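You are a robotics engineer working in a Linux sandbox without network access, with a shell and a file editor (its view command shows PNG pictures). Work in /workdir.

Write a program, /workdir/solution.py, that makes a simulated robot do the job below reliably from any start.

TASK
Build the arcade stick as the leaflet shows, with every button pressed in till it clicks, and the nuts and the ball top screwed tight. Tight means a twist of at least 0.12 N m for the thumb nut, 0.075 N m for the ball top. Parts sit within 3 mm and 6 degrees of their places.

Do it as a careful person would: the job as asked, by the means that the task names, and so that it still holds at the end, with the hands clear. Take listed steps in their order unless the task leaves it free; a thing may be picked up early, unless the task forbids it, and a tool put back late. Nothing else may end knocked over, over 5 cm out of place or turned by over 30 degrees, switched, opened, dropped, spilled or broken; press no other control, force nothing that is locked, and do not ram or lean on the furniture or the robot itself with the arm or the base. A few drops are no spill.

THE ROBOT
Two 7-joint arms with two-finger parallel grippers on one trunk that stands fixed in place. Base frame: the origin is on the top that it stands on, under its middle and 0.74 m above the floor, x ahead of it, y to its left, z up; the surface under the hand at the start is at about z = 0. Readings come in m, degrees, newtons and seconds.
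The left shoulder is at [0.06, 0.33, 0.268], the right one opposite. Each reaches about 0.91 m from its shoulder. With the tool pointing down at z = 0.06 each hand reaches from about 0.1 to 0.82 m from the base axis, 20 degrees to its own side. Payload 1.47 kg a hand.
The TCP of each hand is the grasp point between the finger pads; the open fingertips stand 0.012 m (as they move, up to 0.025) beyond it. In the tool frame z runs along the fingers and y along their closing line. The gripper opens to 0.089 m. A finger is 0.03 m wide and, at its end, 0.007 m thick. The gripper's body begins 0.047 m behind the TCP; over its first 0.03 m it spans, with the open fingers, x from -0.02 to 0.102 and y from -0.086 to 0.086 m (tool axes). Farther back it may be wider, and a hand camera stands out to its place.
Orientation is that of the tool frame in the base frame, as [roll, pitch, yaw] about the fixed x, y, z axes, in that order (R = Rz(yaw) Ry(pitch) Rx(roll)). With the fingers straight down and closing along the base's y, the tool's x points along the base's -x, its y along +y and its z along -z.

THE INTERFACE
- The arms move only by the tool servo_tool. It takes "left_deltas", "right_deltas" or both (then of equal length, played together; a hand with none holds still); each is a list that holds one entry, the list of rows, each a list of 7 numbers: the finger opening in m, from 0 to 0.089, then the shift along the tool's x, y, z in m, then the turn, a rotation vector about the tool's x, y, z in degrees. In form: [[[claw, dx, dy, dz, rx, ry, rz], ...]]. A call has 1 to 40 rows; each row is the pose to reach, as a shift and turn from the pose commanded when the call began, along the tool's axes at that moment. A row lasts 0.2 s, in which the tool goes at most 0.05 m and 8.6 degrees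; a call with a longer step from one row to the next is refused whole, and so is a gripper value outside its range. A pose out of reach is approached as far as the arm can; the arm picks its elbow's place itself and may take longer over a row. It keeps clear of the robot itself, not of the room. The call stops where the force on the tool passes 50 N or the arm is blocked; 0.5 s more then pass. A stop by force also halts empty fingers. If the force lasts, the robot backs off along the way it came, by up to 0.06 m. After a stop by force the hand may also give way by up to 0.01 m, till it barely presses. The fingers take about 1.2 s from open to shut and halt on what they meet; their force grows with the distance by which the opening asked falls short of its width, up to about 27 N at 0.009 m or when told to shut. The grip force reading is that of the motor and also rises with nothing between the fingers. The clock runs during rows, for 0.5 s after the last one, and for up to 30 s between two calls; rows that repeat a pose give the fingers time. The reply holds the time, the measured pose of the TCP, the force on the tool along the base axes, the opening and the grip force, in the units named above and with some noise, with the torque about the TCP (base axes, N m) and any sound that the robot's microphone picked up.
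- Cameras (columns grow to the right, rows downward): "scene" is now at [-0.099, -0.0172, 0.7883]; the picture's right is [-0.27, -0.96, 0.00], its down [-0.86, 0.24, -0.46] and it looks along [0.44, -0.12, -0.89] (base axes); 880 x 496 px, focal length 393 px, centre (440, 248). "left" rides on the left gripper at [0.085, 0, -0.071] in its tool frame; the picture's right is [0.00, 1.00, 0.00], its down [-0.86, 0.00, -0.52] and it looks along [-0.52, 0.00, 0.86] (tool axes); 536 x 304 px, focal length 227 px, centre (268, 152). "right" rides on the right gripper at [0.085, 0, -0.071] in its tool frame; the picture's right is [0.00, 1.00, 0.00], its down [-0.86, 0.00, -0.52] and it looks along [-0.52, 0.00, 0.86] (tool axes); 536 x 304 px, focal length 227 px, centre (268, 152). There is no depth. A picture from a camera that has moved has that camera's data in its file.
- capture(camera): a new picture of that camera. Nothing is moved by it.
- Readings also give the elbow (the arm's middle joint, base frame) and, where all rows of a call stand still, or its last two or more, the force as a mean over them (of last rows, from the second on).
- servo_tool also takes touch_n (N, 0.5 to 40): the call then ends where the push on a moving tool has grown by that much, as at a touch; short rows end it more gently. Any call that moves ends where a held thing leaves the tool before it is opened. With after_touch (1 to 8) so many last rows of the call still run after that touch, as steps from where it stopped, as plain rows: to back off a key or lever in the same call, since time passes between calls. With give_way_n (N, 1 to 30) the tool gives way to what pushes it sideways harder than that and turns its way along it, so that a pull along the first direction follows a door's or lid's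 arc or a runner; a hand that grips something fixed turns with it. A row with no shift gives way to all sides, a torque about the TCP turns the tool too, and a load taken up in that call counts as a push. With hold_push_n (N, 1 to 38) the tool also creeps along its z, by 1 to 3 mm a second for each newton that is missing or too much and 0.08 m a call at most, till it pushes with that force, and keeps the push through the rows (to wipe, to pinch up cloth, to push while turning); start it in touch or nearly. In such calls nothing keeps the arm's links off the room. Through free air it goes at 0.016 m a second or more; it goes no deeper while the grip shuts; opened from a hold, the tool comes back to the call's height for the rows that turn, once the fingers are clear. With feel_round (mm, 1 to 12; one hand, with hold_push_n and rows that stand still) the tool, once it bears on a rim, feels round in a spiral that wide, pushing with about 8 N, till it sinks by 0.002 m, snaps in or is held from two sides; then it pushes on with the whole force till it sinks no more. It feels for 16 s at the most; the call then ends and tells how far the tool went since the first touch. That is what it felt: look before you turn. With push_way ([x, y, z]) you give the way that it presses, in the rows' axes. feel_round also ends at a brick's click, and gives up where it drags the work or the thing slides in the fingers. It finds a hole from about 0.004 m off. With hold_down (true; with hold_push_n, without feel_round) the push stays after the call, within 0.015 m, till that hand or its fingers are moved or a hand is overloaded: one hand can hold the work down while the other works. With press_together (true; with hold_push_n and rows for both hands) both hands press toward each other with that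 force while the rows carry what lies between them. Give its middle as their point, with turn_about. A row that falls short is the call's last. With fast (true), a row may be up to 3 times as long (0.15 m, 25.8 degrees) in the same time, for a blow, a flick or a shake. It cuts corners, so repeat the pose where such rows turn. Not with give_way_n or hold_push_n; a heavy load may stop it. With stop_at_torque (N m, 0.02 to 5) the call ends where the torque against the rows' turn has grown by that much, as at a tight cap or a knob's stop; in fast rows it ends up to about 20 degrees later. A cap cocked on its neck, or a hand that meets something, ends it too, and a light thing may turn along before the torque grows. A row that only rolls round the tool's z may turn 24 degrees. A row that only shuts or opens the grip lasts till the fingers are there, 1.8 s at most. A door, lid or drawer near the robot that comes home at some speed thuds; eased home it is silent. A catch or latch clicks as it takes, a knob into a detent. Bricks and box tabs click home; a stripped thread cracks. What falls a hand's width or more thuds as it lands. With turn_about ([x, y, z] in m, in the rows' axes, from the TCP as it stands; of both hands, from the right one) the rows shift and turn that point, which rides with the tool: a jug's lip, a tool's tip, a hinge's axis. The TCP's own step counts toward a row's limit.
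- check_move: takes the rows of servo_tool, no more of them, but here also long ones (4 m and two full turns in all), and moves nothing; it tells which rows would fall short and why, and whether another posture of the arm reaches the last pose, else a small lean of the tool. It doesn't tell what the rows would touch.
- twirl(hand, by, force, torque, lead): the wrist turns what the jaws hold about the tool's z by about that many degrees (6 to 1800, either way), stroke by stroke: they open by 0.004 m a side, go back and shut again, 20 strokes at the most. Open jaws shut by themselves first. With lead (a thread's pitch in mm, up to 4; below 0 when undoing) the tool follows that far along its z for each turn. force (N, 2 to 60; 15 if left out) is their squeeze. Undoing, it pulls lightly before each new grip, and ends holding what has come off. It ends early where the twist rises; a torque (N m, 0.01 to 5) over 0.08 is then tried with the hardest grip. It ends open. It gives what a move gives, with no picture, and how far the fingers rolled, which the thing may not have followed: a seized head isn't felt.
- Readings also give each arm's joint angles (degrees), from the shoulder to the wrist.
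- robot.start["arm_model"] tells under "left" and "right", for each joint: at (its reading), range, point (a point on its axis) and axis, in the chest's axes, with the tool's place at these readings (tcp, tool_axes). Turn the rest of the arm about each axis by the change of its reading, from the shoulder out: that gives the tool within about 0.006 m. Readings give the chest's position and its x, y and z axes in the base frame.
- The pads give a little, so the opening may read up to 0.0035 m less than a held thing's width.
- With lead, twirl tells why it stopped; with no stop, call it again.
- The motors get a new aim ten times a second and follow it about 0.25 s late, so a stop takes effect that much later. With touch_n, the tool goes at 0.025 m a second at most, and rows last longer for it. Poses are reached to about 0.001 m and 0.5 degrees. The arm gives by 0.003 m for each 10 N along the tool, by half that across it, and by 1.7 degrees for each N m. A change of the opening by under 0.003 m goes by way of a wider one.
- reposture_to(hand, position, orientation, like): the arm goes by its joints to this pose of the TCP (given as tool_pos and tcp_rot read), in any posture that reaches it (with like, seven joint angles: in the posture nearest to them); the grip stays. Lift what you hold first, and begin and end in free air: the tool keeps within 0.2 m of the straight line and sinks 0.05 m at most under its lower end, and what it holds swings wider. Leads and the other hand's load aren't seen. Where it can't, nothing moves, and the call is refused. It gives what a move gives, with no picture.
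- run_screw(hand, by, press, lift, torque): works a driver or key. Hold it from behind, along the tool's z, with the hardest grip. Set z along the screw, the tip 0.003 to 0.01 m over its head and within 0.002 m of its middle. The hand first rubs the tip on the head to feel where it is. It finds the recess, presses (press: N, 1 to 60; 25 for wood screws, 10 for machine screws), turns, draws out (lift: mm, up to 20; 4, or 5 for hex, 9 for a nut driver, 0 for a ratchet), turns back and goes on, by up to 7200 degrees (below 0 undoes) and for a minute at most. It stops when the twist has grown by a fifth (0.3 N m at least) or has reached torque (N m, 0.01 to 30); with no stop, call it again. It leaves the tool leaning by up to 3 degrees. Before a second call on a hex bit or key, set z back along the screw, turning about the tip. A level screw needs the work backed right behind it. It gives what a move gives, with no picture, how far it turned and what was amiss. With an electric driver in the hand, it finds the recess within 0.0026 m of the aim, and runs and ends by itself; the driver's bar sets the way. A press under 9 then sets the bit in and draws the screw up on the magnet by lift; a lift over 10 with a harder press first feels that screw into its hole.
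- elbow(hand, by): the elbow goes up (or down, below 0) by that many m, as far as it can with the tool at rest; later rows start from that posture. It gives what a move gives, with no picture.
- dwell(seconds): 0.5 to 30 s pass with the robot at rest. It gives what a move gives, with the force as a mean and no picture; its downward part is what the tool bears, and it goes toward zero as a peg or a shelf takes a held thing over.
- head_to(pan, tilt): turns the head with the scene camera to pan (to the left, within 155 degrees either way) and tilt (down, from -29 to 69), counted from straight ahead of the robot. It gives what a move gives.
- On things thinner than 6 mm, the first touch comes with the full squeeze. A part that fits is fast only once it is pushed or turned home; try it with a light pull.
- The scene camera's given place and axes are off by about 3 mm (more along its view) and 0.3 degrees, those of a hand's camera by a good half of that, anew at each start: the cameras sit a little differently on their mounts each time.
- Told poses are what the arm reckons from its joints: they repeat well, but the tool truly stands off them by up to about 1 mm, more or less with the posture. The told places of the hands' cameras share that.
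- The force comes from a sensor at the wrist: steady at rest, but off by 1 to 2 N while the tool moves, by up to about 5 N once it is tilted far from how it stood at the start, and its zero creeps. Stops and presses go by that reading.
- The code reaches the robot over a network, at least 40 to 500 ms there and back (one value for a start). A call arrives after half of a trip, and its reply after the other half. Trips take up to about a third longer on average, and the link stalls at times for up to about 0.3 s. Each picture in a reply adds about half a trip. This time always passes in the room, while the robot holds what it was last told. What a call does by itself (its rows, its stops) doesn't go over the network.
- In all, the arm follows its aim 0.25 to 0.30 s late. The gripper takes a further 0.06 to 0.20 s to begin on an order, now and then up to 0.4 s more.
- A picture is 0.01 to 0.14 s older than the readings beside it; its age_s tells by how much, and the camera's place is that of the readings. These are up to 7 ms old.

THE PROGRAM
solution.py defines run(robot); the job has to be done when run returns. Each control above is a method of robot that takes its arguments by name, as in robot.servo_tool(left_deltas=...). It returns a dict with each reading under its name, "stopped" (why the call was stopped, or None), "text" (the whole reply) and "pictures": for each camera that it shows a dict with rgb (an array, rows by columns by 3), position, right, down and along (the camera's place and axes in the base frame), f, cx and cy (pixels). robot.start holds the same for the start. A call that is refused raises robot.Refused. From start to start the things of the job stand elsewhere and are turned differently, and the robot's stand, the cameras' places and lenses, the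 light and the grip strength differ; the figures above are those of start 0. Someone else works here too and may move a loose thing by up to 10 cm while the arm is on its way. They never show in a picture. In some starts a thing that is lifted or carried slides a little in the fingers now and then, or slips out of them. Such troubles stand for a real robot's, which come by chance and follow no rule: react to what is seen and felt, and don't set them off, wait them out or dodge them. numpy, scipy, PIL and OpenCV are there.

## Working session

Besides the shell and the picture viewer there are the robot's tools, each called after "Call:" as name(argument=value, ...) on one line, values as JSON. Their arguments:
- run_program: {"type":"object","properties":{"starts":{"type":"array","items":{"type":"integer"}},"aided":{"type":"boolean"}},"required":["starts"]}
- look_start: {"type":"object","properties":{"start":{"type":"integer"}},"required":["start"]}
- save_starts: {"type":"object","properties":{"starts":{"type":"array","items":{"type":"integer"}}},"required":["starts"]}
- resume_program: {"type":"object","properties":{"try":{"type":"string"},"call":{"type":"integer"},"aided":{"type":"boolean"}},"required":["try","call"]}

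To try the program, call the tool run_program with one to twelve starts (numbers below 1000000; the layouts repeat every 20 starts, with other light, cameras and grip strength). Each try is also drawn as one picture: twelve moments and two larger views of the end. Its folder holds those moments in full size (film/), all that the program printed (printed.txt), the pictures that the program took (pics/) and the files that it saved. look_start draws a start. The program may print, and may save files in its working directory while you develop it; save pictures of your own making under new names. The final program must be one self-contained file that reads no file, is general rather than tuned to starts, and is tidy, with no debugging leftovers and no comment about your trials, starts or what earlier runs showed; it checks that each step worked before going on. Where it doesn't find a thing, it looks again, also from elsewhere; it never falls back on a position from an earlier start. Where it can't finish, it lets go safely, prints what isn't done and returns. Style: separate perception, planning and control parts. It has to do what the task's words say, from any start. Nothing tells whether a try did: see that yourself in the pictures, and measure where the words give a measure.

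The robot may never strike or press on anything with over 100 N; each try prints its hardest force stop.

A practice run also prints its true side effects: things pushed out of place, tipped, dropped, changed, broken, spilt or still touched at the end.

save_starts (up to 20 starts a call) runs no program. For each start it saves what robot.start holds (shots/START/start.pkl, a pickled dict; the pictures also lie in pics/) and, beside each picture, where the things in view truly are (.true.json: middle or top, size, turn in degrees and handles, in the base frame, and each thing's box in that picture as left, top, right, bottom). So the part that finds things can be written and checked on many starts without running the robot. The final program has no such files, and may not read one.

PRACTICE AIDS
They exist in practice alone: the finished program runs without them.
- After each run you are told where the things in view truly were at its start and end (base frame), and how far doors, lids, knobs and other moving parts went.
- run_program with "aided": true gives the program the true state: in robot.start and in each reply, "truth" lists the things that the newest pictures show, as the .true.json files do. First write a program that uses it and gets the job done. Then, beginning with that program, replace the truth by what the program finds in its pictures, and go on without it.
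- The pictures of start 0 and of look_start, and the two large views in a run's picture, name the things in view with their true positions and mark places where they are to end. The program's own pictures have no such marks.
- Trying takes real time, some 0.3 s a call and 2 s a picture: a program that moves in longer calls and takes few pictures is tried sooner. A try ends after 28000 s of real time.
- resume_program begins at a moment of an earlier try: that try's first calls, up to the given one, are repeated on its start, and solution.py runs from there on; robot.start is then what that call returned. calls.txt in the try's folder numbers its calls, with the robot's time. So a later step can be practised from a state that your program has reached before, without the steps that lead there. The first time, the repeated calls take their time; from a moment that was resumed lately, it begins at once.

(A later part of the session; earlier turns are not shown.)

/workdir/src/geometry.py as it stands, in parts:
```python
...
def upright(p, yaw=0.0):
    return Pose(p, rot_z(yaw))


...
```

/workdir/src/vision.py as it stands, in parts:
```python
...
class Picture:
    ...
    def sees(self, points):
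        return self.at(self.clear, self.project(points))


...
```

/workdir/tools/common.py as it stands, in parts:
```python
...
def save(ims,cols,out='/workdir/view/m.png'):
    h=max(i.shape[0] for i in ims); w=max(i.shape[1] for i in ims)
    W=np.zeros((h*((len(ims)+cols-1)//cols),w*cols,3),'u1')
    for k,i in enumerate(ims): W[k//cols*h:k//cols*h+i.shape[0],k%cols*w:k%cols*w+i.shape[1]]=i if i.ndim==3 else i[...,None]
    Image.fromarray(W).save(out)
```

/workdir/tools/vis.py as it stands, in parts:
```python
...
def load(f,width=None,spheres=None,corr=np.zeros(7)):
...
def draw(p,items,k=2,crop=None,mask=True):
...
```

```bash
cd /workdir && cat src/vision.py src/finders.py
```

```text
from parts import *
from scipy.optimize import least_squares
# ============================================================================
# Perception: pictures and shape matching
# ============================================================================

def finger_pieces(width):
    """Convex pieces (tool frame) that cover the fingers and their links."""
    half, tip = width / 2 / MM, fingertip(width) / MM
    pieces = [block((-16.5, 16.5), (half, half + 7.5), (tip + 0.5, tip - 12)),
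              block((-16.5, 16.5), (half, half + 13), (tip - 10, tip - 40)),
              block((-15, 15), (half, half + 19), (tip - 33, tip - 46)),
              np.vstack([block((-12, 12), (half, half + 22), (tip - 43,)), block((-14, 14), (8, 52 + 0.6 * half), (-62,))])]
    return pieces + [piece * (1, -1, 1) for piece in pieces]


class Picture:
    """A picture with its camera's geometry, a mask of what the robot hides, and colour and edge maps."""

    HUES = {'orange': (10, 29, 0.55), 'brass': (35, 56, 0.42), 'teal': (170, 198, 0.42), 'blue': (210, 232, 0.45),
            'pale teal': (165, 205, 0.1), 'navy': (205, 245, 0.22), 'red': (-15, 9, 0.4)}
    EDGE_NOISE = 0.022

    def __init__(self, shot, correction, robot_spheres, fingers=()):
        self.told = Pose(shot['position'], np.column_stack([shot['right'], shot['down'], shot['along']]))
        self.lens = (float(shot['f']), shot['cx'] - 0.5, shot['cy'] - 0.5)
        self.correct(correction)
        rgb = np.asarray(shot['rgb'], np.float32)
        self.size = np.array(rgb.shape[1::-1])
        self.clear = self._clear_of(robot_spheres, fingers)

        grey = self.clear & (np.ptp(rgb, axis=2) < 0.25 * rgb.max(2)) & (rgb.max(2) > 35) & (rgb.max(2) < 240)
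        neutral = np.median(rgb[grey], 0) if grey.sum() > 500 else np.full(3, 110, np.float32)
        self.rgb = cv2.GaussianBlur(rgb * (110 / neutral), (0, 0), 0.7)
        gx, gy = (cv2.Sobel(np.log(self.rgb + 14), cv2.CV_32F, *order) / 8 for order in ((1, 0), (0, 1)))
        self.brighter = np.dstack([gx.mean(2), gy.mean(2)])
        xx, xy, yy = (gx * gx).mean(2), (gx * gy).mean(2), (gy * gy).mean(2)
        self.edges = np.dstack([xx - yy, 2 * xy]) / (xx + yy + self.EDGE_NOISE ** 2)[..., None]
        self.edges[~self.clear] = 0
        self.colours = self._colour_masks()

    def correct(self, correction):
        """Sets the camera's geometry: the told one, shifted (mm), turned (degrees) and zoomed (percent)."""
        self.correction = np.array(correction, float)
        camera = self.told @ Pose(self.correction[:3] * MM, rot_vec(self.correction[3:6]))
        f, cx, cy = self.lens
        self.eye, self.f = camera.p, f * (1 + self.correction[6] / 100)
        self.matrix = np.array([[self.f, 0, cx], [0, self.f, cy], [0, 0, 1]]) @ camera.R.T

    def _clear_of(self, spheres, fingers):
        rays = unit(self.rays(np.dstack(np.meshgrid(*(np.arange(2, n, 4) for n in self.size)))))
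        centres = spheres[:, :3] - self.eye
        ahead = rays.astype(np.float32) @ centres.T.astype(np.float32)
        hit = (ahead > np.sqrt(np.maximum(norm(centres) ** 2 - spheres[:, 3] ** 2, 0))).any(-1)
        hidden = cv2.resize(hit.astype(np.uint8), tuple(self.size), interpolation=cv2.INTER_NEAREST)
        for piece in fingers:
            cv2.fillConvexPoly(hidden, cv2.convexHull(self.project(piece).round().astype(np.int32)), 1)
        hidden[[0, -1]] = hidden[:, [0, -1]] = 1
        return cv2.dilate(hidden, np.ones((3, 3), np.uint8)) == 0

    def _colour_masks(self):
        hue, saturation, value = cv2.split(cv2.cvtColor(self.rgb, cv2.COLOR_RGB2HSV))
        masks = {name: ((hue - low) % 360 < high - low) & (saturation > least) & (value > 22)
                 for name, (low, high, least) in self.HUES.items()}
        plain = np.where(self.clear & (saturation < 0.25), value, 110)[::4, ::4]
        around = cv2.medianBlur(np.clip(plain, 0, 255).astype(np.uint8), 25).astype(np.float32)
        relative = value / np.maximum(cv2.resize(around, tuple(self.size)), 40)
        masks['white'] = (relative > 1.27) & (saturation < 0.2)
        masks['dark'] = (relative < 0.6) & (saturation < 0.3)
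        return {name: mask & self.clear for name, mask in masks.items()}

    def project(self, points):
        h = (points - self.eye) @ self.matrix.T
        return h[..., :2] / np.maximum(h[..., 2:], 0.01)

    def rays(self, pixels):
        pixels = np.asarray(pixels, float)
        return np.concatenate([pixels, np.ones_like(pixels[..., :1])], -1) @ np.linalg.inv(self.matrix).T

    def on_level(self, pixels, z):
        """Where the rays through `pixels` meet the level z."""
        rays = self.rays(pixels)
        return self.eye + rays * (z - self.eye[2]) / np.minimum(rays[..., 2:], -1e-3)

    def pixel_size(self, point):
        return float(max((point - self.eye) @ self.matrix[2], 0.01) / self.f)

    def at(self, image, pixels):
        """Values of `image` at the nearest pixels; beyond the border, those of the border."""
        u, v = np.moveaxis(np.clip(pixels + 0.5, 0, self.size - 1).astype(int), -1, 0)
        return image[v, u]

    def sees(self, points):
        return self.at(self.clear, self.project(points))


@dataclass
class Outline:
    """Points on a shape's visible edges (part frame), with their normals in the picture and their pieces' shade."""
    points: np.ndarray
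    normals: np.ndarray
    shade: np.ndarray

    def agreement(self, picture, pixels):
        """How well the picture's edges at `pixels` run along the outline, from -1 to 1."""
        nx, ny = self.normals.T
        aligned = np.sum(picture.at(picture.edges, pixels) * np.c_[nx * nx - ny * ny, 2 * nx * ny], -1)
        if not self.shade.any():
            return aligned
        inverted = np.sum(picture.at(picture.brighter, pixels) * self.normals, -1) * self.shade < 0
        return np.where(inverted, np.minimum(aligned, 0), aligned)


class Hull:
    """A convex piece's silhouette in a picture."""

    def __init__(self, picture, piece, pose):
        pixels = picture.project(pose(piece))
        order = cv2.convexHull(pixels.astype(np.float32), returnPoints=False)[:, 0]
        self.corners, self.pixels = piece[order], pixels[order]
        run = np.roll(self.pixels, -1, 0) - self.pixels
        self.outward = unit(run[:, ::-1] * (1, -1))
        self.lengths = np.r_[0, np.cumsum(norm(run))]

    def samples(self, spacing):
        along = np.arange(min(spacing, self.lengths[-1]) / 2, self.lengths[-1], spacing)
        side = np.searchsorted(self.lengths, along, 'right') - 1
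        share = ((along - self.lengths[side]) / np.diff(self.lengths)[side])[:, None]
        return self.corners[side] * (1 - share) + np.roll(self.corners, -1, 0)[side] * share, self.outward[side]

    def distance(self, pixels):
        return (pixels @ self.outward.T - np.sum(self.pixels * self.outward, 1)).max(1)


def outline(picture, shape, pose, count=130):
    """The edges of `shape` at `pose`; each piece hides those behind it."""
    pieces = shape.pieces[::1 if pose.inverse()(picture.eye)[2] > 0 else -1]
    hulls = [Hull(picture, piece, pose) for piece in (*pieces, *shape.sunk)]
    spacing = max(sum(hull.lengths[-1] for hull in hulls) / count, 1.2)
    points, normals, shade = [], [], []
    for k, hull in enumerate(hulls):
        samples, outward = hull.samples(spacing)
        pixels = picture.project(pose(samples))
        free = np.ones(len(samples), bool)
        for cover in hulls[k + 1:len(pieces)]:
            free &= cover.distance(pixels) > 0.7
        if shape.sunk and k >= len(pieces) - 1:
            free &= hulls[-1 if k < len(pieces) else len(pieces) - 1].distance(pixels) < 0
        points.append(samples[free])
        normals.append(outward[free])
        shade.append(np.full(free.sum(), shape.shade[k] if k < len(shape.shade) else 0))
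    return Outline(np.vstack(points), np.vstack(normals), np.concatenate(shade))


def support(picture, edges, pose, shifts):
    """For each shift of the pose, the outline's summed agreement with the picture and the count of its visible points."""
    pixels = picture.project(pose(edges.points) + shifts[:, None])
    return edges.agreement(picture, pixels).sum(1), picture.at(picture.clear, pixels).sum(1)


def search(pictures, shape, pose, span, step, turns=(0,), count=90):
    """The pose within `span` of `pose`, and turned by one of `turns`, that the pictures support best."""
    ticks = np.arange(-int(span / step), int(span / step) + 1) * step
    shifts = np.array([(x, y, 0) for x in ticks for y in ticks if np.hypot(x, y) <= span + step / 2])
    best = (-np.inf, pose)
    for turn in turns:
        turned = Pose(pose.p, rot_z(turn) @ pose.R)
        outlines = [outline(picture, shape, turned, count) for picture in pictures]
        agreement, seen = np.sum([support(p, edges, turned, shifts) for p, edges in zip(pictures, outlines)], 0)
        score = agreement / np.maximum(seen, 0.6 * max(len(edges.points) for edges in outlines))
        if score.max() > best[0]:
            best = (score.max(), turned.shifted(shifts[score.argmax()]))
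    return best[1]


def nearest_edges(picture, edges, pixels, reach):
    """For each outline pixel, the signed distance to the strongest edge across it, and whether there is one."""
    steps = np.arange(-reach - 0.75, reach + 0.76, 0.25)
    grid = (pixels[:, None] + steps[:, None] * edges.normals[:, None]).astype(np.float32)
    profile = cv2.remap(picture.rgb, grid[..., 0], grid[..., 1], cv2.INTER_CUBIC, borderMode=cv2.BORDER_REPLICATE)
    rise = (profile[:, 4:] - profile[:, :-4]) / (profile.mean(1, keepdims=True) + 30)
    slope = norm(rise) * (rise.sum(2) * edges.shade[:, None] >= 0)
    peak = np.clip(slope.argmax(1), 1, slope.shape[1] - 2)
    before, top, after = (slope[np.arange(len(peak)), peak + k] for k in (-1, 0, 1))
    offset = steps[2:-2][peak] + 0.25 * np.clip((before - after) / (2 * (before - 2 * top + after) - 1e-9), -1, 1)
    aligned = edges.agreement(picture, pixels + offset[:, None] * edges.normals) > 0.3
    return offset, aligned & (top >= np.maximum(before, after))


@dataclass
class Fit:
    """A fitted pose; `quality` is the share of the visible outline that lies on edges, `seen` the share that is visible."""
    pose: Pose
    quality: float
    seen: float


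SLIDE = (0, 1)
SLIDE_AND_TURN = (0, 1, 5)
LEVEL = (0, 1, 2, 5)
FREE = (0, 1, 2, 3, 4, 5)
CAMERA = (6, 7, 8, 9, 10, 11, 12)


def refine(pictures, shape, pose, freedoms, reaches=(2.5, 1.5, 1.5), count=200):
    """Moves `pose` along its `freedoms` till the outline lies on the pictures' edges.

    The freedoms count x, y, z, the turns about them, and then the entries of the pictures' common correction.
    """
    def moved(values):
        change = np.zeros(13)
        change[list(freedoms)] = values
        if max(freedoms) in CAMERA:
            for picture in pictures:
                picture.correct(correction + change[6:])
        return Pose(pose.p + change[:3] * MM, rot_vec(change[3:6]) @ pose.R)

    def across(trial):
        return np.concatenate([np.sum(p.project(trial(e.points)) * e.normals, 1) for p, e in zip(pictures, outlines)])

    for reach in (*reaches, None):
        correction = pictures[0].correction
        outlines = [outline(picture, shape, pose, count) for picture in pictures]
        measured = [(*nearest_edges(p, e, p.project(pose(e.points)), reach or 1.5), p.sees(pose(e.points)))
                    for p, e in zip(pictures, outlines) if len(e.points)]
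        if not measured:
            return Fit(pose, 0.0, 0.0)
        offset, found, visible = map(np.concatenate, zip(*measured))
        found &= visible
        if reach is None or found.sum() < 8:
            break
        now = across(pose)
        slopes = np.column_stack([(across(moved(0.1 * axis)) - now) / 0.1 for axis in np.eye(len(freedoms))])[found]
        values = np.zeros(len(freedoms))
        for scale in (reach, reach / 2, reach / 4, reach / 4):
            weighted = slopes.T / (1 + ((slopes @ values - offset[found]) / scale) ** 2)
            values = np.linalg.solve(weighted @ slopes + 0.05 * np.eye(len(freedoms)), weighted @ offset[found])
        pose = moved(values)
    closeness = np.where(found, np.exp(-0.5 * (offset / 0.8) ** 2), 0)
    return Fit(pose, float(closeness.sum() / max(visible.sum(), 8)), float(visible.mean()))


def colour_share(picture, kind, pose, colours=None):
    """The share of the part's visible silhouette that shows its colours."""
    pixels = picture.project(pose(np.vstack(kind.shape.pieces)))
    low = np.clip(pixels.min(0).astype(int), 0, picture.size - 1)
    high = np.clip(pixels.max(0).astype(int) + 2, low + 1, picture.size)
    inside = np.zeros((high - low)[::-1], np.uint8)
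    cv2.fillConvexPoly(inside, cv2.convexHull((np.clip(pixels - low, -5000, 5000)).round().astype(np.int32)), 1)
    window = np.s_[low[1]:high[1], low[0]:high[0]]
    inside = (inside > 0) & picture.clear[window]
    coloured = np.any([picture.colours[name][window] for name in colours or kind.colours], 0)
    return float((coloured & inside).sum() / max(inside.sum(), 1))


from vision import *
# ============================================================================
# Perception: finding the room and the parts
# ============================================================================

CELL = 0.0025
TABLE_X = np.arange(-0.07, 0.74, CELL)
TABLE_Y = np.arange(-1.05, 0.50, CELL)


def table_grid(z):
    return np.dstack([*np.meshgrid(TABLE_X, TABLE_Y, indexing='ij'), np.full((len(TABLE_X), len(TABLE_Y)), z)])


def from_above(pictures, z, value):
    """The mean of `value(picture, pixels, points)` over the pictures that see each cell of the level z, and their count."""
    points = table_grid(z)
    total, count = np.zeros((2, *points.shape[:2]), np.float32)
    for picture in pictures:
        pixels = picture.project(points)
        seen = picture.at(picture.clear, pixels)
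        total[seen] += value(picture, pixels[seen], points[seen])
        count += seen
    return total / np.maximum(count, 1), count


def colour_from_above(pictures, z, colours):
    return from_above(pictures, z, lambda picture, pixels, _: np.any([picture.at(picture.colours[c], pixels) for c in colours], 0))[0]


def lines_from_above(pictures, direction):
    """How much each cell of the table looks like an edge that runs along `direction`."""
    def agreement(picture, pixels, points):
        tx, ty = unit(picture.project(points + MM * np.array(direction)) - pixels).T
        return np.sum(picture.at(picture.edges, pixels) * np.c_[ty * ty - tx * tx, -2 * tx * ty], 1)
    return from_above(pictures, 0.0, agreement)


def find_wall(pictures, left_of_it):
    """The y of the line where the table meets the wall on the right, or None."""
    agreement, count = lines_from_above(pictures, (1, 0, 0))
    length = (count > 0).sum(0) * CELL
    score = agreement.sum(0) * CELL / np.maximum(length, 0.3) * (TABLE_Y < left_of_it)
    if score.max() < 0.4:
        return None
    nearest = TABLE_Y[score > max(0.4, 0.75 * score.max())].max()
    around = (TABLE_Y > nearest - 0.015) & (TABLE_Y < nearest + CELL) & (score > 0.3)
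    return float(np.average(TABLE_Y[around], weights=score[around]))


def find_leaflets(pictures, beyond):
    """The long edges across the back of the table at x > `beyond`, as (y from, y to, x)."""
    agreement, _ = lines_from_above(pictures, (0, 1, 0))
    edge = cv2.blur(cv2.dilate(agreement, np.ones((3, 1))), (9, 1)) > 0.45
    edge = cv2.morphologyEx((edge & (TABLE_X > beyond)[:, None]).astype(np.uint8), cv2.MORPH_CLOSE, np.ones((1, 5)))
    edge = cv2.morphologyEx(edge, cv2.MORPH_OPEN, np.ones((1, int(0.17 / CELL) | 1)))
    leaflets = []
    for left, top, width, *_ in sorted(cv2.connectedComponentsWithStats(edge)[2][1:].tolist(), key=lambda box: box[1]):
        low, high, foot = TABLE_Y[left] - 0.008, TABLE_Y[left + width - 1] + 0.008, TABLE_X[top] + CELL
        if not any(a < (low + high) / 2 < b for a, b, _ in leaflets):
            leaflets.append((low, high, foot))
    return leaflets


def stencil(size, inside):
    """A filter that averages over the cells within `size` of its middle where `inside(points)` holds."""
    ticks = np.arange(-int(size / CELL), int(size / CELL) + 1) * CELL
    weights = inside(np.dstack(np.meshgrid(ticks, ticks, indexing='ij'))).astype(np.float32)
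    return weights / weights.sum()


def peaks(score, least, apart, most):
    """Table positions of the strongest local maxima."""
    score, found, cells = score.copy(), [], int(apart / CELL)
    while len(found) < most and score.max() > least:
        i, j = np.unravel_index(score.argmax(), score.shape)
        found.append(np.array([TABLE_X[i], TABLE_Y[j], 0.0]))
        cv2.circle(score, (int(j), int(i)), cells, 0, -1)
    return found


def find_case(pictures):
    """The open case, by its navy rim."""
    navy = colour_from_above(pictures, CASE.height, CASE.colours)
    guesses = []
    for yaw in range(-150, -29, 10):
        def band(low, high):
            edge = Solid(np.zeros(2), 0, 0, CASE.half, yaw)
            return stencil(0.17, lambda xy: (edge.plan_distance(xy) > low) & (edge.plan_distance(xy) < high))
        score = cv2.filter2D(navy, -1, band(-0.01, 0) - 0.5 * band(-1, -0.035) - 0.7 * band(0.015, 0.03))
        guesses += [(score.max(), upright(p, yaw)) for p in peaks(score, 0.25, 0.1, 1)]
    if not guesses:
        return None
    pose = search(pictures, CASE.shape, max(guesses, key=lambda guess: guess[0])[1], 0.012, 0.0015, np.arange(-7, 7.1, 1))
    fit = refine(pictures, CASE.shape, pose, SLIDE_AND_TURN)
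    return fit if fit.quality > 0.35 else None


def find_panel(pictures, z):
    """The panel with its underside at height z, by its printed ring and its holes."""
    teal = colour_from_above(pictures, z + PANEL.height, PANEL.colours)
    ring = sum(weight * stencil(0.046, lambda xy: np.abs(norm(xy) - radius) < 0.003)
               for radius, weight in ((0.021, -0.6), (0.031, 1), (0.041, -0.6)))
    to_ring = Pose(np.r_[LEVER_AT * MM, 0])
    about_ring = PANEL.shape.placed(to_ring.inverse())
    fits = []
    for centre in peaks(cv2.filter2D(teal, -1, ring), 0.12, 0.05, 3):
        near = sorted(pictures, key=lambda picture: norm(picture.eye - centre) - picture.sees(centre))[:2]
        pose = search(near, about_ring, upright(centre + z * UP), 0.004, 0.002, np.arange(0, 360, 3.0))
        pose = search(near, about_ring, pose, 0.003, 0.001, np.arange(-3, 3.1, 1))
        fits.append(refine(pictures, PANEL.shape, pose @ to_ring.inverse(), SLIDE_AND_TURN))
        if fits[-1].quality > 0.5:
            break
    return max((fit for fit in fits if fit.quality > 0.35), key=lambda fit: fit.quality, default=None)


LEAST_COLOUR = {LEVER: 0.05, BOARD: 0.3, NUT: 0.35, WHITE: 0.35, WASHER: 0.45}


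def match_part(picture, kind, pose, span):
    """The best fit of an upright part of this kind near `pose`, at any turn."""
    step = 1.3 * picture.pixel_size(pose.p)
    if kind.symmetry:
        pose = search([picture], kind.shape, pose, span, 1.7 * step, np.arange(0, kind.symmetry, 7.5), count=60)
        pose = search([picture], kind.shape, pose, 3 * step, step, (-5, -2.5, 0, 2.5, 5))
        return refine([picture], kind.shape, pose, SLIDE_AND_TURN)
    return refine([picture], kind.shape, search([picture], kind.shape, pose, span, step), SLIDE)


def find_parts(picture, kinds, free):
    """Fits (kind, fit) of the upright parts that the picture shows where `free(points)` holds."""
    found = []
    for kind in kinds:
        foot = STAND_HEIGHT.get(kind, 0.0)
        level = foot + 0.7 * kind.height
        size = kind.radius or kind.half[1]
        disc = stencil(3 * size, lambda xy: norm(xy) < size)
        surround = stencil(3 * size, lambda xy: (norm(xy) > 2 * size) & (norm(xy) < 3 * size))
        colour = colour_from_above([picture], level, kind.colours)
        colour[colour > 0] *= free(table_grid(level)[colour > 0])
        least = LEAST_COLOUR.get(kind, 0.55)
        score = cv2.filter2D(colour, -1, disc - (0.3 if kind is LEVER else 1.0) * surround)
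        for centre in peaks(score, 0.6 * least, 1.6 * size, kind.count + 4):
            fit = match_part(picture, kind, upright(centre + foot * UP), (1.5 if kind is LEVER else 0.6) * size + 0.003)
            fit.share = colour_share(picture, kind, fit.pose)
            found.append((kind, fit))
    return found
```

```bash
cd /workdir && cat src/planning.py src/control.py solution.py tools/exp.py tools/vis.py tools/mont.py /tmp/s1.py /tmp/s3.py
```

```text
from finders import *
# ============================================================================
# Planning
# ============================================================================

@dataclass
class Site:
    """A planned visit: the posture at the hover point and the tool poses there and at the work."""
    q: np.ndarray
    hover: Pose
    work: Pose
    cost: float


class Planner:
    """Chooses postures and joint-space routes for one arm that keep clear of the room, the things and the robot."""

    LINK_MARGIN = (0.018, 0.05)
    PALM_MARGIN = (0.004, 0.025)
    FINGER_MARGIN = (0.0005, 0.008)
    TRAVEL_MARGIN = (0.012, 0.03)
    SELF_MARGIN = (0.006, 0.035)
    LINK_FLOOR = 0.09
    CLUTTER_HEIGHT = 0.04
    LIMIT_MARGIN = np.array([8, 8, 8, 3, 8, 8, 10])

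    def __init__(self, kin, world):
        self.kin = kin
        self.world = world
        self.random = np.random.default_rng(0)

    def slack(self, q, width, solids, load=None, travelling=False):
        """Clearance of postures `q`: below 0 is too close, 1 or more is ample."""
        fingers = finger_spheres(width)
        hand = np.vstack([PALM_SPHERES, fingers] + ([] if load is None else [load]))
        centres, radii = self.kin.spheres(q, hand)
        n_links, n_palm = len(self.kin.link_of), len(PALM_SPHERES)
        link_of = np.r_[self.kin.link_of, np.full(len(hand), 6)]
        margin = np.array([self.LINK_MARGIN] * n_links + [self.PALM_MARGIN] * n_palm
                          + [self.FINGER_MARGIN] * (len(hand) - n_palm))
        margin[link_of == 5] = (0.008, 0.03)
        if travelling:
            margin = np.maximum(margin, self.TRAVEL_MARGIN)
        gap = self.world.room.distance(centres)
        floor = np.select([link_of == 0, link_of < 6], [-1.0, self.LINK_FLOOR], self.CLUTTER_HEIGHT if travelling else -0.01)
        gap = np.minimum(gap, centres[..., 2] - floor)
        hand_centres = centres[..., n_links:, :]
        low, high = hand_centres.reshape(-1, 3).min(0), hand_centres.reshape(-1, 3).max(0)
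        for solid in solids:
            reach = norm(np.array(solid.half)) + solid.radius + 0.06
            if solid.top > low[2] - 0.06 and norm(solid.centre[:2] - np.clip(solid.centre[:2], low[:2], high[:2])) < reach:
                gap[..., n_links:] = np.minimum(gap[..., n_links:], solid.distance(hand_centres))
        slack = ((gap - radii - margin[:, 0]) / (margin[:, 1] - margin[:, 0]))[..., link_of > 0].min(-1)

        others = self.world.robot_spheres(apart_from=self.kin)
        gaps = [self._gap(centres[..., link_of > 0, :], radii[link_of > 0], others[:, :3], others[:, 3]) - 0.006]
        for near, far in ((link_of <= 1, link_of >= 4), (link_of == 2, link_of >= 5), (link_of == 3, link_of == 6)):
            gaps.append(self._gap(centres[..., near, :], radii[near], centres[..., far, :], radii[far]))
        own = (np.min(gaps, 0) - self.SELF_MARGIN[0]) / (self.SELF_MARGIN[1] - self.SELF_MARGIN[0])
        return np.minimum(slack, own)

    @staticmethod
    def _gap(a, ra, b, rb):
        a, b = a.astype(np.float32), b.astype(np.float32)
        square = np.sum(a * a, -1)[..., None] + np.sum(b * b, -1)[..., None, :] - 2 * a @ np.swapaxes(b, -1, -2)
        return (np.sqrt(np.maximum(square, 0)) - (ra[:, None] + rb).astype(np.float32)).min((-1, -2))

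    def strain(self, q):
        """Penalty for postures near the joint limits, near a singularity or with the elbow swung out."""
        near_limit = np.maximum(1 - self.kin.limit_gap(q) / (3 * self.LIMIT_MARGIN), 0) ** 2
        J = self.kin.jacobian(q) * np.array([1, 1, 1, 0.25, 0.25, 0.25])[:, None]
        weakest = np.sqrt(np.maximum(np.linalg.eigvalsh(J @ np.swapaxes(J, -1, -2))[..., 0], 0))
        swing = np.abs(self.kin.frames(q)[0][3][..., 2, 1])
        return 4 * near_limit.sum(-1) + 8 * np.maximum(1 - weakest / 0.07, 0) ** 2 + 3 * swing ** 2

    def sites(self, options, now, width, solids, rise, load=None, spin=0.0, keep=24):
        """Ways to work at one of `options` (pose, extra cost), coming straight down from `rise` above it; best first.

        With `spin`, the tool must also be free to roll that many degrees to either side.
        """
        batches = [self.kin.postures(pose) for pose, _ in options]
        q = np.concatenate(batches)
        which = np.concatenate([np.full(len(b), k) for k, b in enumerate(batches)])
        fits = (self.kin.limit_gap(q) > self.LIMIT_MARGIN + spin * np.eye(7)[6]).all(1)
        q, which = q[fits], which[fits]
        if not len(q):
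            return []
        cost = self.strain(q) + np.array([extra for _, extra in options])[which]
        if now is not None:
            cost += np.abs(q - now)[:, :6].max(1) / 50 + np.abs(q - now)[:, 6] / 150
        slack = self.slack(q, width, solids)
        best = np.argsort(np.where(slack > 0, cost + self._crowding(slack), np.inf))[:keep]
        best = best[slack[best] > 0]
        if not len(best):
            return []
        q, which, cost = q[best], which[best], cost[best]
        path = self.kin.follow(q, rise * UP, steps=5)
        checked = [path]
        if spin:
            checked += [self.kin.follow(q, np.zeros(3), way * spin * UP, steps=int(spin / 15) + 1) for way in (1, -1)]
        checked = np.concatenate(checked)
        slack = np.minimum(self.slack(checked, width, solids).min(0), self.slack(path[-1], width, solids, load, True) + 0.01)
        fits = (self.kin.limit_gap(checked) > self.LIMIT_MARGIN / 2).all((0, 2))
        cost = cost + self._crowding(slack) + self.strain(path[-1]) / 2
        sites = []
        for k in np.argsort(cost):
            work = options[which[k]][0]
            if fits[k] and slack[k] > 0 and norm(self.kin.tool(path[-1, k]).p - work.p - rise * UP) < 0.004:
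                sites.append(Site(path[-1, k], work.raised(rise), work, float(cost[k])))
        return sites

    @staticmethod
    def _crowding(slack):
        return 8 * np.maximum(1 - slack, 0) ** 2

    def route(self, start, goal, width, solids, load=None):
        """Postures to pass through on the way from `start` to `goal`, or None."""
        def slack(q):
            return self.slack(q, width, solids, load, travelling=True)

        ends = np.array([start, goal])
        allowed = np.minimum(slack(ends) - 0.05, 0)

        def clear(a, b):
            line = np.linspace(a, b, int(np.abs(b - a).max() / 2.5) + 2)
            near_end = np.abs(line[:, None] - ends).max(-1) < 25
            need = np.where(near_end, allowed, 0).min(1)
            coarse = slice(len(line) // 8, None, len(line) // 4 + 1)
            return bool((slack(line[coarse]) >= need[coarse]).all() and (slack(line) >= need).all())

        if clear(start, goal):
            return self._split([start, goal])
        lifted = [self.kin.follow(ends, h * UP)[-1] for h in (0.06, 0.14)]
        middle = [(pair[0] + pair[1]) / 2 for pair in lifted]
        for spread in (12, 30, 60):
            blend = self.random.random((150, 1))
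            vias = lifted[0][0] * blend + lifted[0][1] * (1 - blend) + self.random.normal(0, spread, (150, 7))
            vias = np.vstack(middle + lifted + [vias])
            vias = vias[(self.kin.limit_gap(vias) > self.LIMIT_MARGIN / 2).all(1)]
            vias = vias[slack(vias) > 0.3]
            length = norm(vias - start) + norm(vias - goal) + 150 * (1 + self.kin.frames(vias)[0][6][:, 2, 2])
            vias = vias[np.argsort(length)[:30]]
            from_start, to_goal = [], []
            for via in vias:
                first, second = clear(start, via), clear(via, goal)
                if first and second:
                    return self._split([start, via, goal])
                from_start += [via] * first
                to_goal += [via] * second
            for a, b in sorted(itertools.product(from_start, to_goal), key=lambda ab: norm(ab[0] - ab[1]))[:40]:
                if clear(a, b):
                    return self._split([start, a, b, goal])
        return None

    def _split(self, postures):
        """Cuts legs on which the tool would stray from its straight line, since the robot refuses those."""
        result = []
        for a, b in zip(postures, postures[1:]):
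            track = self.kin.frames(np.linspace(a, b, 15))[1][6]
            strays = norm(track - np.linspace(track[0], track[-1], 15)).max() > 0.14
            sinks = track[:, 2].min() < min(track[0, 2], track[-1, 2]) - 0.03
            result += self._split([a, (a + b) / 2, b]) if strays or sinks else [b]
        return result


from planning import *
# ============================================================================
# Control
# ============================================================================

class Arm:
    """One arm's moves. It keeps track of the commanded pose, which the rows are relative to."""

    def __init__(self, link, side, world):
        self.link = link
        self.side = side
        self.kin = Kinematics(link.robot.start['arm_model'][side], np.array(link.reply['chest position']))
        self.planner = Planner(self.kin, world)
        self.aim = self.pose
        self.opening = FULL_OPEN

    def reading(self, name):
        return np.array(self.link.reply[f'{self.side}_{name}'])

    @property
    def pose(self):
        return Pose(self.reading('tool_pos'), Rotation.from_euler('xyz', self.reading('tcp_rot'), degrees=True).as_matrix())

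    @property
    def q(self):
        return self.reading('joint angles')

    @property
    def width(self):
        return float(self.reading('width'))

    @property
    def force(self):
        return self.reading('force')

    def spheres(self):
        centres, radii = self.kin.spheres(self.q, np.vstack([PALM_SPHERES, finger_spheres(self.width)]))
        return np.c_[centres, radii]

    def call(self, name, **arguments):
        """Runs a control that leaves the tool wherever it ends."""
        reply = self.link.call(name, hand=self.side, **arguments)
        self.aim = self.pose
        return reply

    def play(self, poses, opening=None, **options):
        """Sends the tool through `poses`, one row each; returns why it stopped early, or None."""
        opening = self.opening if opening is None else float(np.clip(opening, 0, FULL_OPEN))
        back = self.aim.inverse()
        rows = [[opening, *map(float, back(p.p)), *map(float, turn_of(back.R @ p.R))] for p in poses]
        reply = self.link.call('servo_tool', **{f'{self.side}_deltas': [rows]}, **options)
        self.opening = opening
        yields = 'hold_push_n' in options or 'give_way_n' in options
        self.aim = self.pose if reply['stopped'] or yields else poses[-1]
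        return reply['stopped']

    def line(self, start, goal, step):
        turn = turn_of(goal.R @ start.R.T)
        count = int(max(1, np.ceil(norm(goal.p - start.p) / step), np.ceil(norm(turn) / 8)))
        return [Pose(start.p + (goal.p - start.p) * t, rot_vec(turn * t) @ start.R) for t in np.arange(1, count + 1) / count]

    def move(self, *goals, opening=None, step=0.04, rest=0, **options):
        """Straight moves through `goals`, followed by `rest` rows at rest."""
        poses = [self.aim]
        for goal in goals:
            poses += self.line(poses[-1], goal, step)
        return self.play(poses[1:] + poses[-1:] * rest, opening, **options)

    def shift(self, by, **options):
        return self.move(self.aim.shifted(np.asarray(by, float)), **options)

    def grip(self, opening):
        return self.play([self.aim], opening)

    def reposture(self, q, pose=None):
        pose = self.kin.tool(q) if pose is None else pose
        reply = self.call('reposture_to', position=pose.p.tolist(), like=q.tolist(),
                          orientation=Rotation.from_matrix(pose.R).as_euler('xyz', degrees=True).tolist())
        if not reply['stopped']:
            self.aim = pose
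        return reply['stopped']


class Link:
    """The line to the robot; it remembers the newest readings."""

    def __init__(self, robot):
        self.robot = robot
        self.reply = robot.start

    def call(self, name, **arguments):
        self.reply = {**self.reply, **getattr(self.robot, name)(**arguments)}
        return self.reply
import sys,os,time; sys.path.insert(0,'/workdir/tools')
from exp import *
from layouts import WALL
def views_of(target,distance):
    out=[]
    for heading in range(0,360,30):
        for pitch in (-46,-31,-15,0):
            R=tool_down(heading,pitch); cam=Pose(R=R)@CAMERA_IN_TOOL
            out.append((Pose(target-distance*cam.R[:,2]-cam.p,R),abs(pitch+31)/10+3*abs(np.sin(np.radians(heading)))))
    return out
def run(robot):
    wall=WALL[int(os.getcwd().split('start')[-1])%20]
    w=W(robot,-0.49,0.48); A=w.A; L=w.L
    sp=A.spheres(); w.room.wall_y=min((sp[:,1]-sp[:,3]).min()-0.005,-0.48); print('prior',w.room.wall_y,wall)
    w.solids=[Solid(np.array([0.3,-0.2,0]),0.1,0,(0.4,0.8),0)]
    for q in L.planner.route(L.q,np.array([-25,-30,0,125,0,85,0.]),0.089,w.solids): L.reposture(q)
    A.grip(0.004)
    w.go(A,views_of(np.array([0.33,-0.28,0]),0.45),0.004,0); w.pic(A); w.show(A,'over')
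    w.link.call('head_to',pan=-60,tilt=66); w.pic(None)
    w.room.wall_y=wall
    ys=np.linspace(wall+0.14,0.12,int(np.ceil((0.12-wall-0.14)/0.27))+1)
    for x,y in [(0.4,y) for y in ys[::-1]]+[(0.14,y) for y in ys]:
        t=time.time()
        try: w.go(A,views_of(np.array([x,y,0]),0.29),0.004,0)
        except RuntimeError as e: print(x,y,e); continue
        print(x,round(y,2),round(time.time()-t,1),A.q.round().astype(int).tolist(),w.link.reply['stopped'] or '', [l for l in w.link.reply['text'].split('\n') if 'lean' in l] or ''); w.pic(A)
import sys; sys.path.insert(0,'/workdir/src'); sys.path.insert(0,'/workdir/tools')
from control import *
import pickle
np.set_printoptions(precision=4,suppress=True,linewidth=170)
class W:
    def __init__(s,robot,wall,foot=0.52):
        if 'arm_model' not in robot.start: robot.start['arm_model']=pickle.load(open('/workdir/shots/0/start.pkl','rb'))['arm_model']
        s.room=Room(wall,np.array([-1,1.]),np.array([foot,foot])); s.link=Link(robot)
        s.L=Arm(s.link,'left',s); s.A=Arm(s.link,'right',s); s.solids=[]
    def robot_spheres(s,apart_from):
        return np.vstack([HEAD_POLE]+[a.spheres() for a in (s.L,s.A) if a.kin is not apart_from])
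    def go(s,a,options,width,rise,spin=0,load=None):
        S=a.planner.sites(options,a.q,width,s.solids,rise,load=load,spin=spin)
        for site in S[:3]:
            r=a.planner.route(a.q,site.q,max(width,a.width),s.solids,load)
            if r is not None: break
        else: raise RuntimeError('no site %d'%len(S))
        for q in r[:-1]: a.reposture(q)
        a.reposture(r[-1],site.hover); return site
    def pic(s,a): return s.link.call('capture',camera=a.side if a else 'scene')
    def thing(s,name,near=None):
        l=[t for t in s.link.reply['truth'] if t['name']==name]
        if near is not None: l.sort(key=lambda t:np.linalg.norm(np.array(t['centre'][:2])-near[:2]))
        return l[0] if l else None
    def brief(s,name,near=None):
        t=s.thing(name,near); return t and {k:v for k,v in t.items() if k not in ('box','size','handles')}
    def show(s,a,tag="",quiet=False):
        r=s.link.reply
        std=('left_','right_','chest','head','time','left joints','right joints')
        extra=[l for l in r['text'].split('\n') if not l.startswith(std)]
        print(f"[{tag}] t={r['time']} p={a.pose.p} F={a.force} T={a.reading('wrist_torque')} w={a.width} g={a.reading('finger_force')} q={a.q.round(0).astype(int).tolist()}",extra)
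CASE=upright([0.2647,-0.0811,0],-90)
def cpt(u,v,z): return CASE(np.array([u,v,z])*MM)
def around(p,pitch=0,step=15): return [(Pose(p,tool_down(h,pitch)),0) for h in range(0,360,step)]
import sys; sys.path.insert(0,'/workdir/tools'); sys.path.insert(0,'/workdir/src')
from common import loadpic, save
from vision import *
import glob,json,time
np.set_printoptions(precision=4,suppress=True,linewidth=170)
def load(f,width=None,spheres=None,corr=np.zeros(7)):
    s=loadpic(f); fingers=()
    if width is not None:
        cam=Pose(s['position'],np.column_stack([s['right'],s['down'],s['along']])); tool=cam@CAMERA_IN_TOOL.inverse()
        fingers=[tool(p) for p in finger_pieces(width)]
    base=np.vstack([HEAD_POLE[:12]]+[sphere_chain((60,y,20),(60,y,260),52) for y in (330,-330)]+[np.array([[0.06,y,0.0,0.066]]) for y in (.33,-.33)])
    p=Picture(s,corr,base if spheres is None else spheres,fingers); p.name=f
    if width is not None: p.tool=tool
    return p
def draw(p,items,k=2,crop=None,mask=True):
    im=np.clip(p.rgb*1.15,0,255); 
    if mask: im[~p.clear]=im[~p.clear]*0.6+[50,0,50]
    im=cv2.resize(im.astype('u1'),None,fx=k,fy=k,interpolation=cv2.INTER_CUBIC); al=[]
    for kind,pose,label in items:
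        e=outline(p,kind.shape,pose,200); uv=p.project(pose(e.points)); al.append(uv)
        off,ok=nearest_edges(p,e,uv,1.5)
        for a,o in zip(uv,ok): cv2.circle(im,tuple(np.round(((np.clip(a,-2000,2000)+.5)*k-.5)*16).astype(int)),12,(0,255,0) if o else (255,0,0),-1,cv2.LINE_AA,4)
        if label: cv2.putText(im,label,tuple(((np.clip(uv.min(0),0,2000))*k).astype(int)),0,0.4,(255,255,0))
    if crop:
        uv=np.vstack(al); c=((uv.min(0)+uv.max(0))/2*k); im=cv2.getRectSubPix(im,(crop,crop),tuple(map(float,c)))
    return im
import sys
from PIL import Image, ImageDraw
def mont(files,out,cols=2,scale=1,rot=0,crop=None,label=True):
    ims=[]
    for f in files:
        im=Image.open(f).convert('RGB')
        if crop: im=im.crop(crop)
        if rot: im=im.rotate(rot)
        im=im.resize((int(im.width*scale),int(im.height*scale)),Image.LANCZOS)
        if label: ImageDraw.Draw(im).text((2,2),f.split('/')[-1][:-4],fill=(255,255,0))
        ims.append(im)
    w=max(i.width for i in ims);h=max(i.height for i in ims)
    W=Image.new('RGB',(w*cols,h*((len(ims)+cols-1)//cols)))
    for i,im in enumerate(ims): W.paste(im,((i%cols)*w,(i//cols)*h))
    W.save(out)
if __name__=='__main__':
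    import argparse
    a=argparse.ArgumentParser(); a.add_argument('files',nargs='+'); a.add_argument('-o',default='/workdir/view/m.png'); a.add_argument('-c',type=int,default=2); a.add_argument('-s',type=float,default=1); a.add_argument('-r',type=int,default=0); a.add_argument('-k',default=None)
    a=a.parse_args(); mont(a.files,a.o,a.c,a.s,a.r,tuple(map(int,a.k.split(','))) if a.k else None)
import sys; sys.path.insert(0,'/workdir/tools')
from vis import *; from finders import *; from alltruth import *; from layouts import WALL
for st in (20,21,22,29):
    pics=[load(f,0.004) for f in sorted(glob.glob(f'/workdir/runs/018_start{st}/pics/*_right.png'))[1:]]
    t=time.time()
    print(st,WALL[st%20],find_wall(pics[:1],-0.42),find_wall(pics,-0.42),np.round(find_leaflets(pics[:1],0.45),3).tolist(),np.round(find_leaflets(pics,0.45),3).tolist(),round(time.time()-t,2))
    for P in (pics[:1],pics):
        t=time.time(); c=find_case(P); print('  case',c and (c.pose.p,round(c.pose.yaw,1),round(c.quality,2)),round(time.time()-t,2),end='')
        t=time.time(); c=find_panel(P,0.012); print('  panel',c and (c.pose.p,round(c.pose.yaw,1),round(c.quality,2)),round(time.time()-t,2))
import sys; sys.path.insert(0,'/workdir/tools')
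from vis import *; from finders import *; from alltruth import *; from layouts import WALL
import collections
rows=collections.defaultdict(list)
for st in (20,21,22,29):
    pics=[load(f,0.004) for f in sorted(glob.glob(f'/workdir/runs/018_start{st}/pics/*_right.png'))[1:]]
    room=Room(find_wall(pics,-0.42),find_leaflets(pics,0.45)); c=find_case(pics).pose; pn=find_panel(pics,0.012).pose
    S=[Solid(c.p,0,0,CASE.half,c.yaw),Solid(pn.p,0,0,PANEL.half,pn.yaw)]
    free=lambda P:(room.distance(P*[1,1,0])>0.005)&(P[:,1]<c.p[1]+0.36)&(S[0].plan_distance(P)>0.003)&(S[1].plan_distance(P)>0.003)
    al=[]
    for k,p in enumerate(pics):
        t=time.time(); F=find_parts(p,LOOSE_KINDS,free); al+=[(kind,f,k) for kind,f in F]
    print(st,time.time()-t)
    for kind in LOOSE_KINDS:
        cl=[]
        for kk,f,k in al:
            if kk is not kind: continue
            for c_ in cl:
                if norm(c_[0].pose.p-f.pose.p)<0.012: c_.append(f); break
            else: cl.append([f])
        cl.sort(key=lambda c_:-max(f.quality for f in c_))
        print(' ',kind.name[:8],' | '.join('(%d,%d) '%tuple(c_[0].pose.p[:2]/MM)+','.join('%d/%d'%(f.quality*100,f.share*100) for f in sorted(c_,key=lambda f:-f.quality)[:3]) for c_ in cl[:kind.count+2]))
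```

```bash
cd /workdir && ls runs/018_start20/pics runs/018_start22/pics && python3 tools/mont.py $(ls runs/018_start20/pics/*_right.png | tail -n +2) -c 3 -s 1 -o view/m.png && cat tools/alltruth.py tools/common.py && cat runs/018_start20/printed.txt
```

```text
runs/018_start20/pics:
000_left.json
000_left.png
000_right.json
000_right.png
000_scene.json
000_scene.png
005_right.json
005_right.png
008_scene.json
008_scene.png
012_right.json
012_right.png
014_right.json
014_right.png
016_right.json
016_right.png
019_right.json
019_right.png
022_right.json
022_right.png
026_right.json
026_right.png

runs/018_start22/pics:
000_left.json
000_left.png
000_right.json
000_right.png
000_scene.json
000_scene.png
005_right.json
005_right.png
008_scene.json
008_scene.png
011_right.json
011_right.png
014_right.json
014_right.png
016_right.json
016_right.png
019_right.json
019_right.png
021_right.json
021_right.png
027_right.json
027_right.png
029_right.json
029_right.png
033_right.json
033_right.png
import json,glob,re,numpy as np
def layout_truth(l):
    seen=[]
    files=glob.glob(f'/workdir/shots/{l}/pics/000_*.true.json')
    for d in glob.glob('/workdir/runs/*_start*'):
        if int(d.split('start')[-1])%20==l: files+=glob.glob(d+'/pics/000_*.true.json')+glob.glob(d+'/survey*.true.json')
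    for f in files:
        for t in json.load(open(f))['things']:
            if not any(s['name']==t['name'] and np.linalg.norm(np.subtract(s['centre'],t['centre']))<0.01 for s in seen): seen.append(t)
    return seen
import json, pickle, glob, numpy as np, cv2
from PIL import Image
def loadpic(f):
    f=f[:-4] if f.endswith('.png') else f
    d=json.load(open(f+'.json')); d={k:(np.array(v) if isinstance(v,list) else v) for k,v in d.items()}
    d['rgb']=np.array(Image.open(f+'.png').convert('RGB')); return d
def proj(p,X):
    d=np.asarray(X,float)-p['position']; z=d@p['along']
    return np.stack([p['cx']+p['f']*(d@p['right'])/z, p['cy']+p['f']*(d@p['down'])/z],-1), z
def back(p,u,v,z=0):
    r=p['along']+p['right']*(u-p['cx'])/p['f']+p['down']*(v-p['cy'])/p['f']
    return p['position']+r*(z-p['position'][2])/r[2]
def ortho(p,x0,x1,y0,y1,res,z=0,off=0.5):
    xs=np.arange(x1,x0,-res); ys=np.arange(y1,y0,-res)
    X=np.stack([*np.meshgrid(xs,ys,indexing='ij'),np.full((len(xs),len(ys)),z)],-1)
    uv,d=proj(p,X); uv=uv-off; uv[d<=0]=-10
    return cv2.remap(p['rgb'],uv[...,0].astype('f4'),uv[...,1].astype('f4'),cv2.INTER_CUBIC)
def truth(s):
    seen={}
    for c in ['scene','left','right']:
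        for t in json.load(open(f'/workdir/shots/{s}/pics/000_{c}.true.json'))['things']:
            seen[(t['name'],tuple(t['centre']))]=t
    return list(seen.values())
def plane(p,o,ex,ey,x0,x1,y0,y1,res,grid=0.01,off=0.5,gain=1.0,gamma=1.0):
    xs=np.arange(x0,x1,res); ys=np.arange(y0,y1,res)
    X=np.array(o)+xs[None,:,None]*np.array(ex)+ys[:,None,None]*np.array(ey)
    uv,d=proj(p,X); uv=uv-off; uv[d<=0]=-10
    im=cv2.remap(p['rgb'],uv[...,0].astype('f4'),uv[...,1].astype('f4'),cv2.INTER_CUBIC)
    im=np.clip(255*(im/255.)**gamma*gain,0,255).astype('u1')
    if grid:
        ov=im.copy()
        for k in range(int(np.ceil(x0/grid)),int(x1/grid)+1):
            c=int(round((k*grid-x0)/res)); cv2.line(ov,(c,0),(c,len(ys)),(0,255,0) if k%5==0 else (255,255,0)); cv2.putText(im,str(int(round(k*grid*1000))),(c+1,10),0,0.33,(255,0,0))
        for k in range(int(np.ceil(y0/grid)),int(y1/grid)+1):
            c=int(round((k*grid-y0)/res)); cv2.line(ov,(0,c),(len(xs),c),(0,255,0) if k%5==0 else (255,255,0)); cv2.putText(im,str(int(round(k*grid*1000))),(0,c-1),0,0.33,(255,0,0))
        im=cv2.addWeighted(im,0.75,ov,0.25,0)
    return im
def save(ims,cols,out='/workdir/view/m.png'):
    h=max(i.shape[0] for i in ims); w=max(i.shape[1] for i in ims)
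    W=np.zeros((h*((len(ims)+cols-1)//cols),w*cols,3),'u1')
    for k,i in enumerate(ims): W[k//cols*h:k//cols*h+i.shape[0],k%cols*w:k%cols*w+i.shape[1]]=i if i.ndim==3 else i[...,None]
    Image.fromarray(W).save(out)
prior -0.48931124264668535 -0.49
[over] t=9.7 p=[ 0.2943 -0.2797  0.3452] F=[-0.8  0.6  0.8] T=[-0.09 -0.05 -0.02] w=0.0035 g=0.0 q=[-8, -80, 13, 157, 15, 72, -3] ['taken']
0.4 0.12 6.3 [64, 9, 0, 119, -41, 45, 92]  
0.4 -0.12 4.2 [14, -34, 30, 162, -10, 25, 52]  
0.4 -0.35 2.2 [-3, -52, 15, 174, -13, 33, 48]  
0.14 -0.35 5.3 [-66, -29, 61, 145, 11, 96, 157]  
0.14 -0.12 5.4 [-20, 63, 140, 161, -52, 105, 147]  
0.14 0.12 5.4 [-42, -4, 139, 124, -32, 62, 115]  
```

View /workdir/view/m.png

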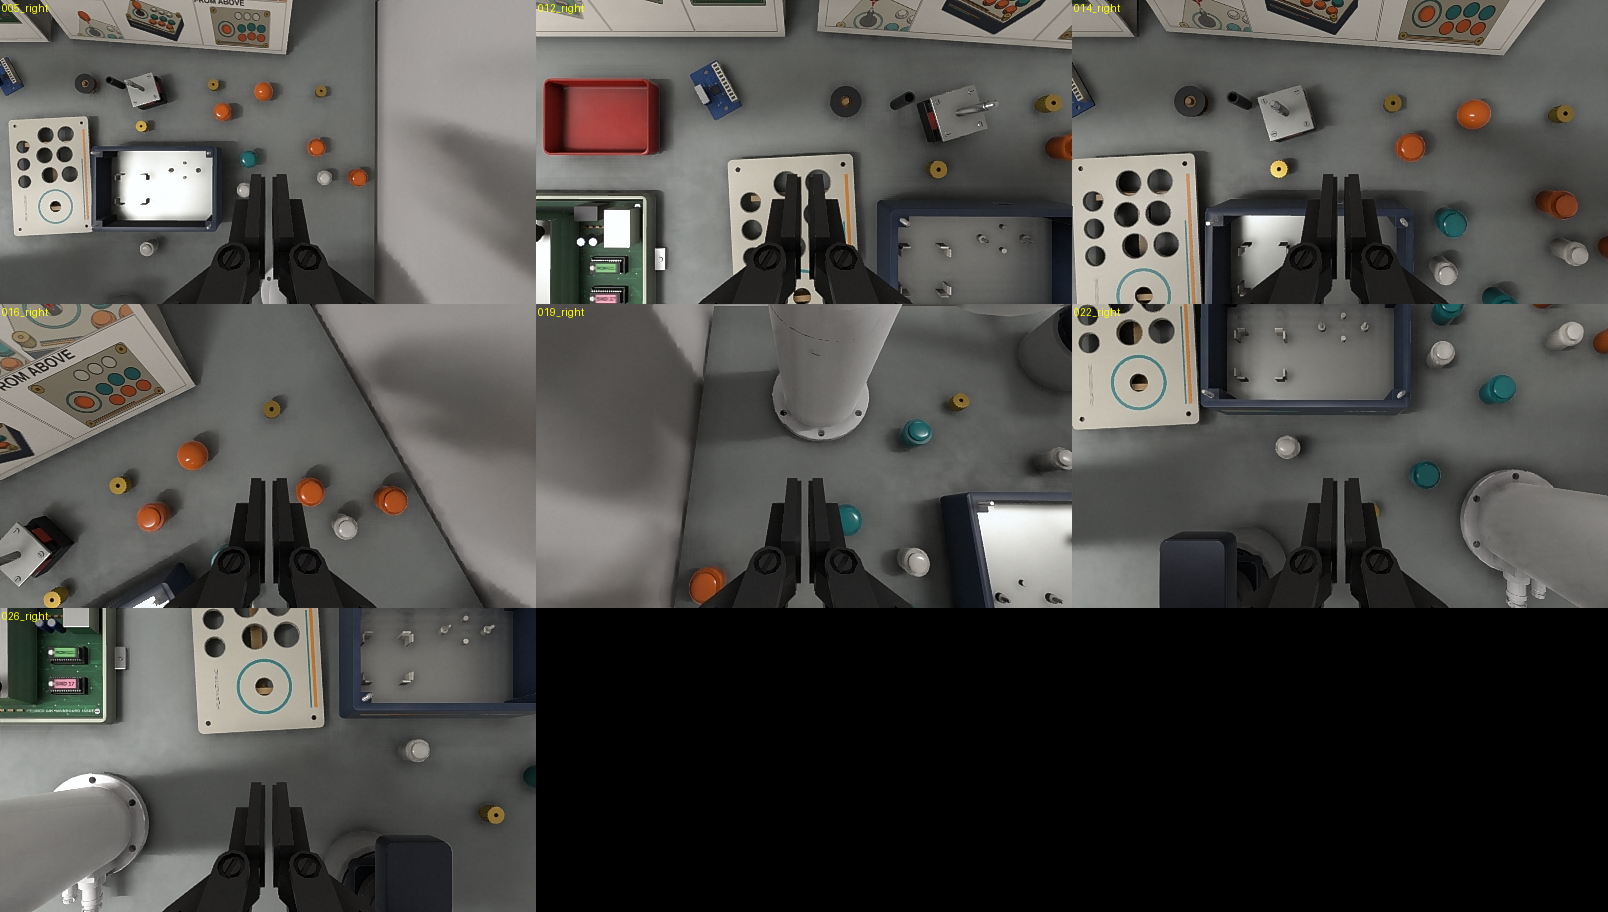

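View /workdir/start0/pics/000_scene.png

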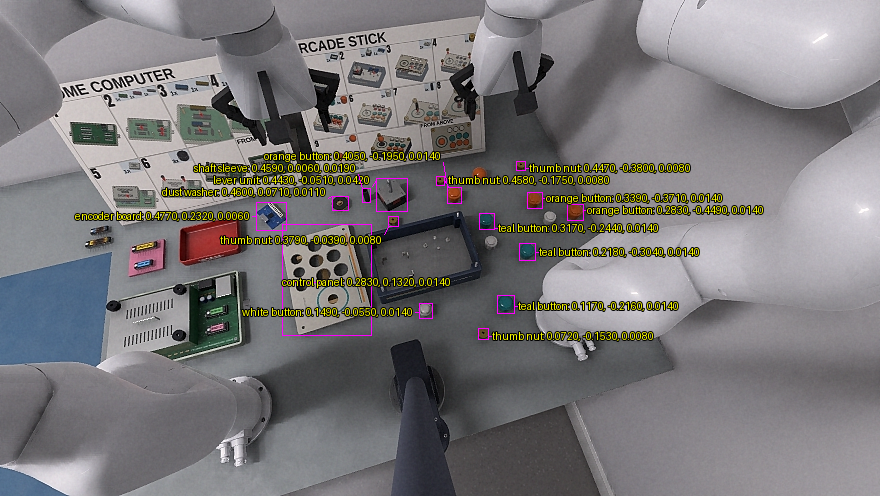

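```bash
cd /workdir && cat > /tmp/s4.py <<'E'
import sys; sys.path.insert(0,'/workdir/tools')
from vis import *; from finders import *
ims=[]
for st,y in ((20,-0.0811),(21,-0.180),(22,-0.380),(29,-0.38)):
    pics=[load(f,0.004) for f in sorted(glob.glob(f'/workdir/runs/018_start{st}/pics/*_right.png'))[1:]]
    pose=upright([0.265,y,0],-90)
    pics.sort(key=lambda p:-p.sees(pose(np.vstack(CASE.shape.pieces))).mean())
    for p in pics[:3]:
        ims.append(draw(p,[(CASE,pose,'')],k=2,crop=420,mask=False))
save(ims,4)
E
python3 /tmp/s4.py
```

```text
(no output)
```

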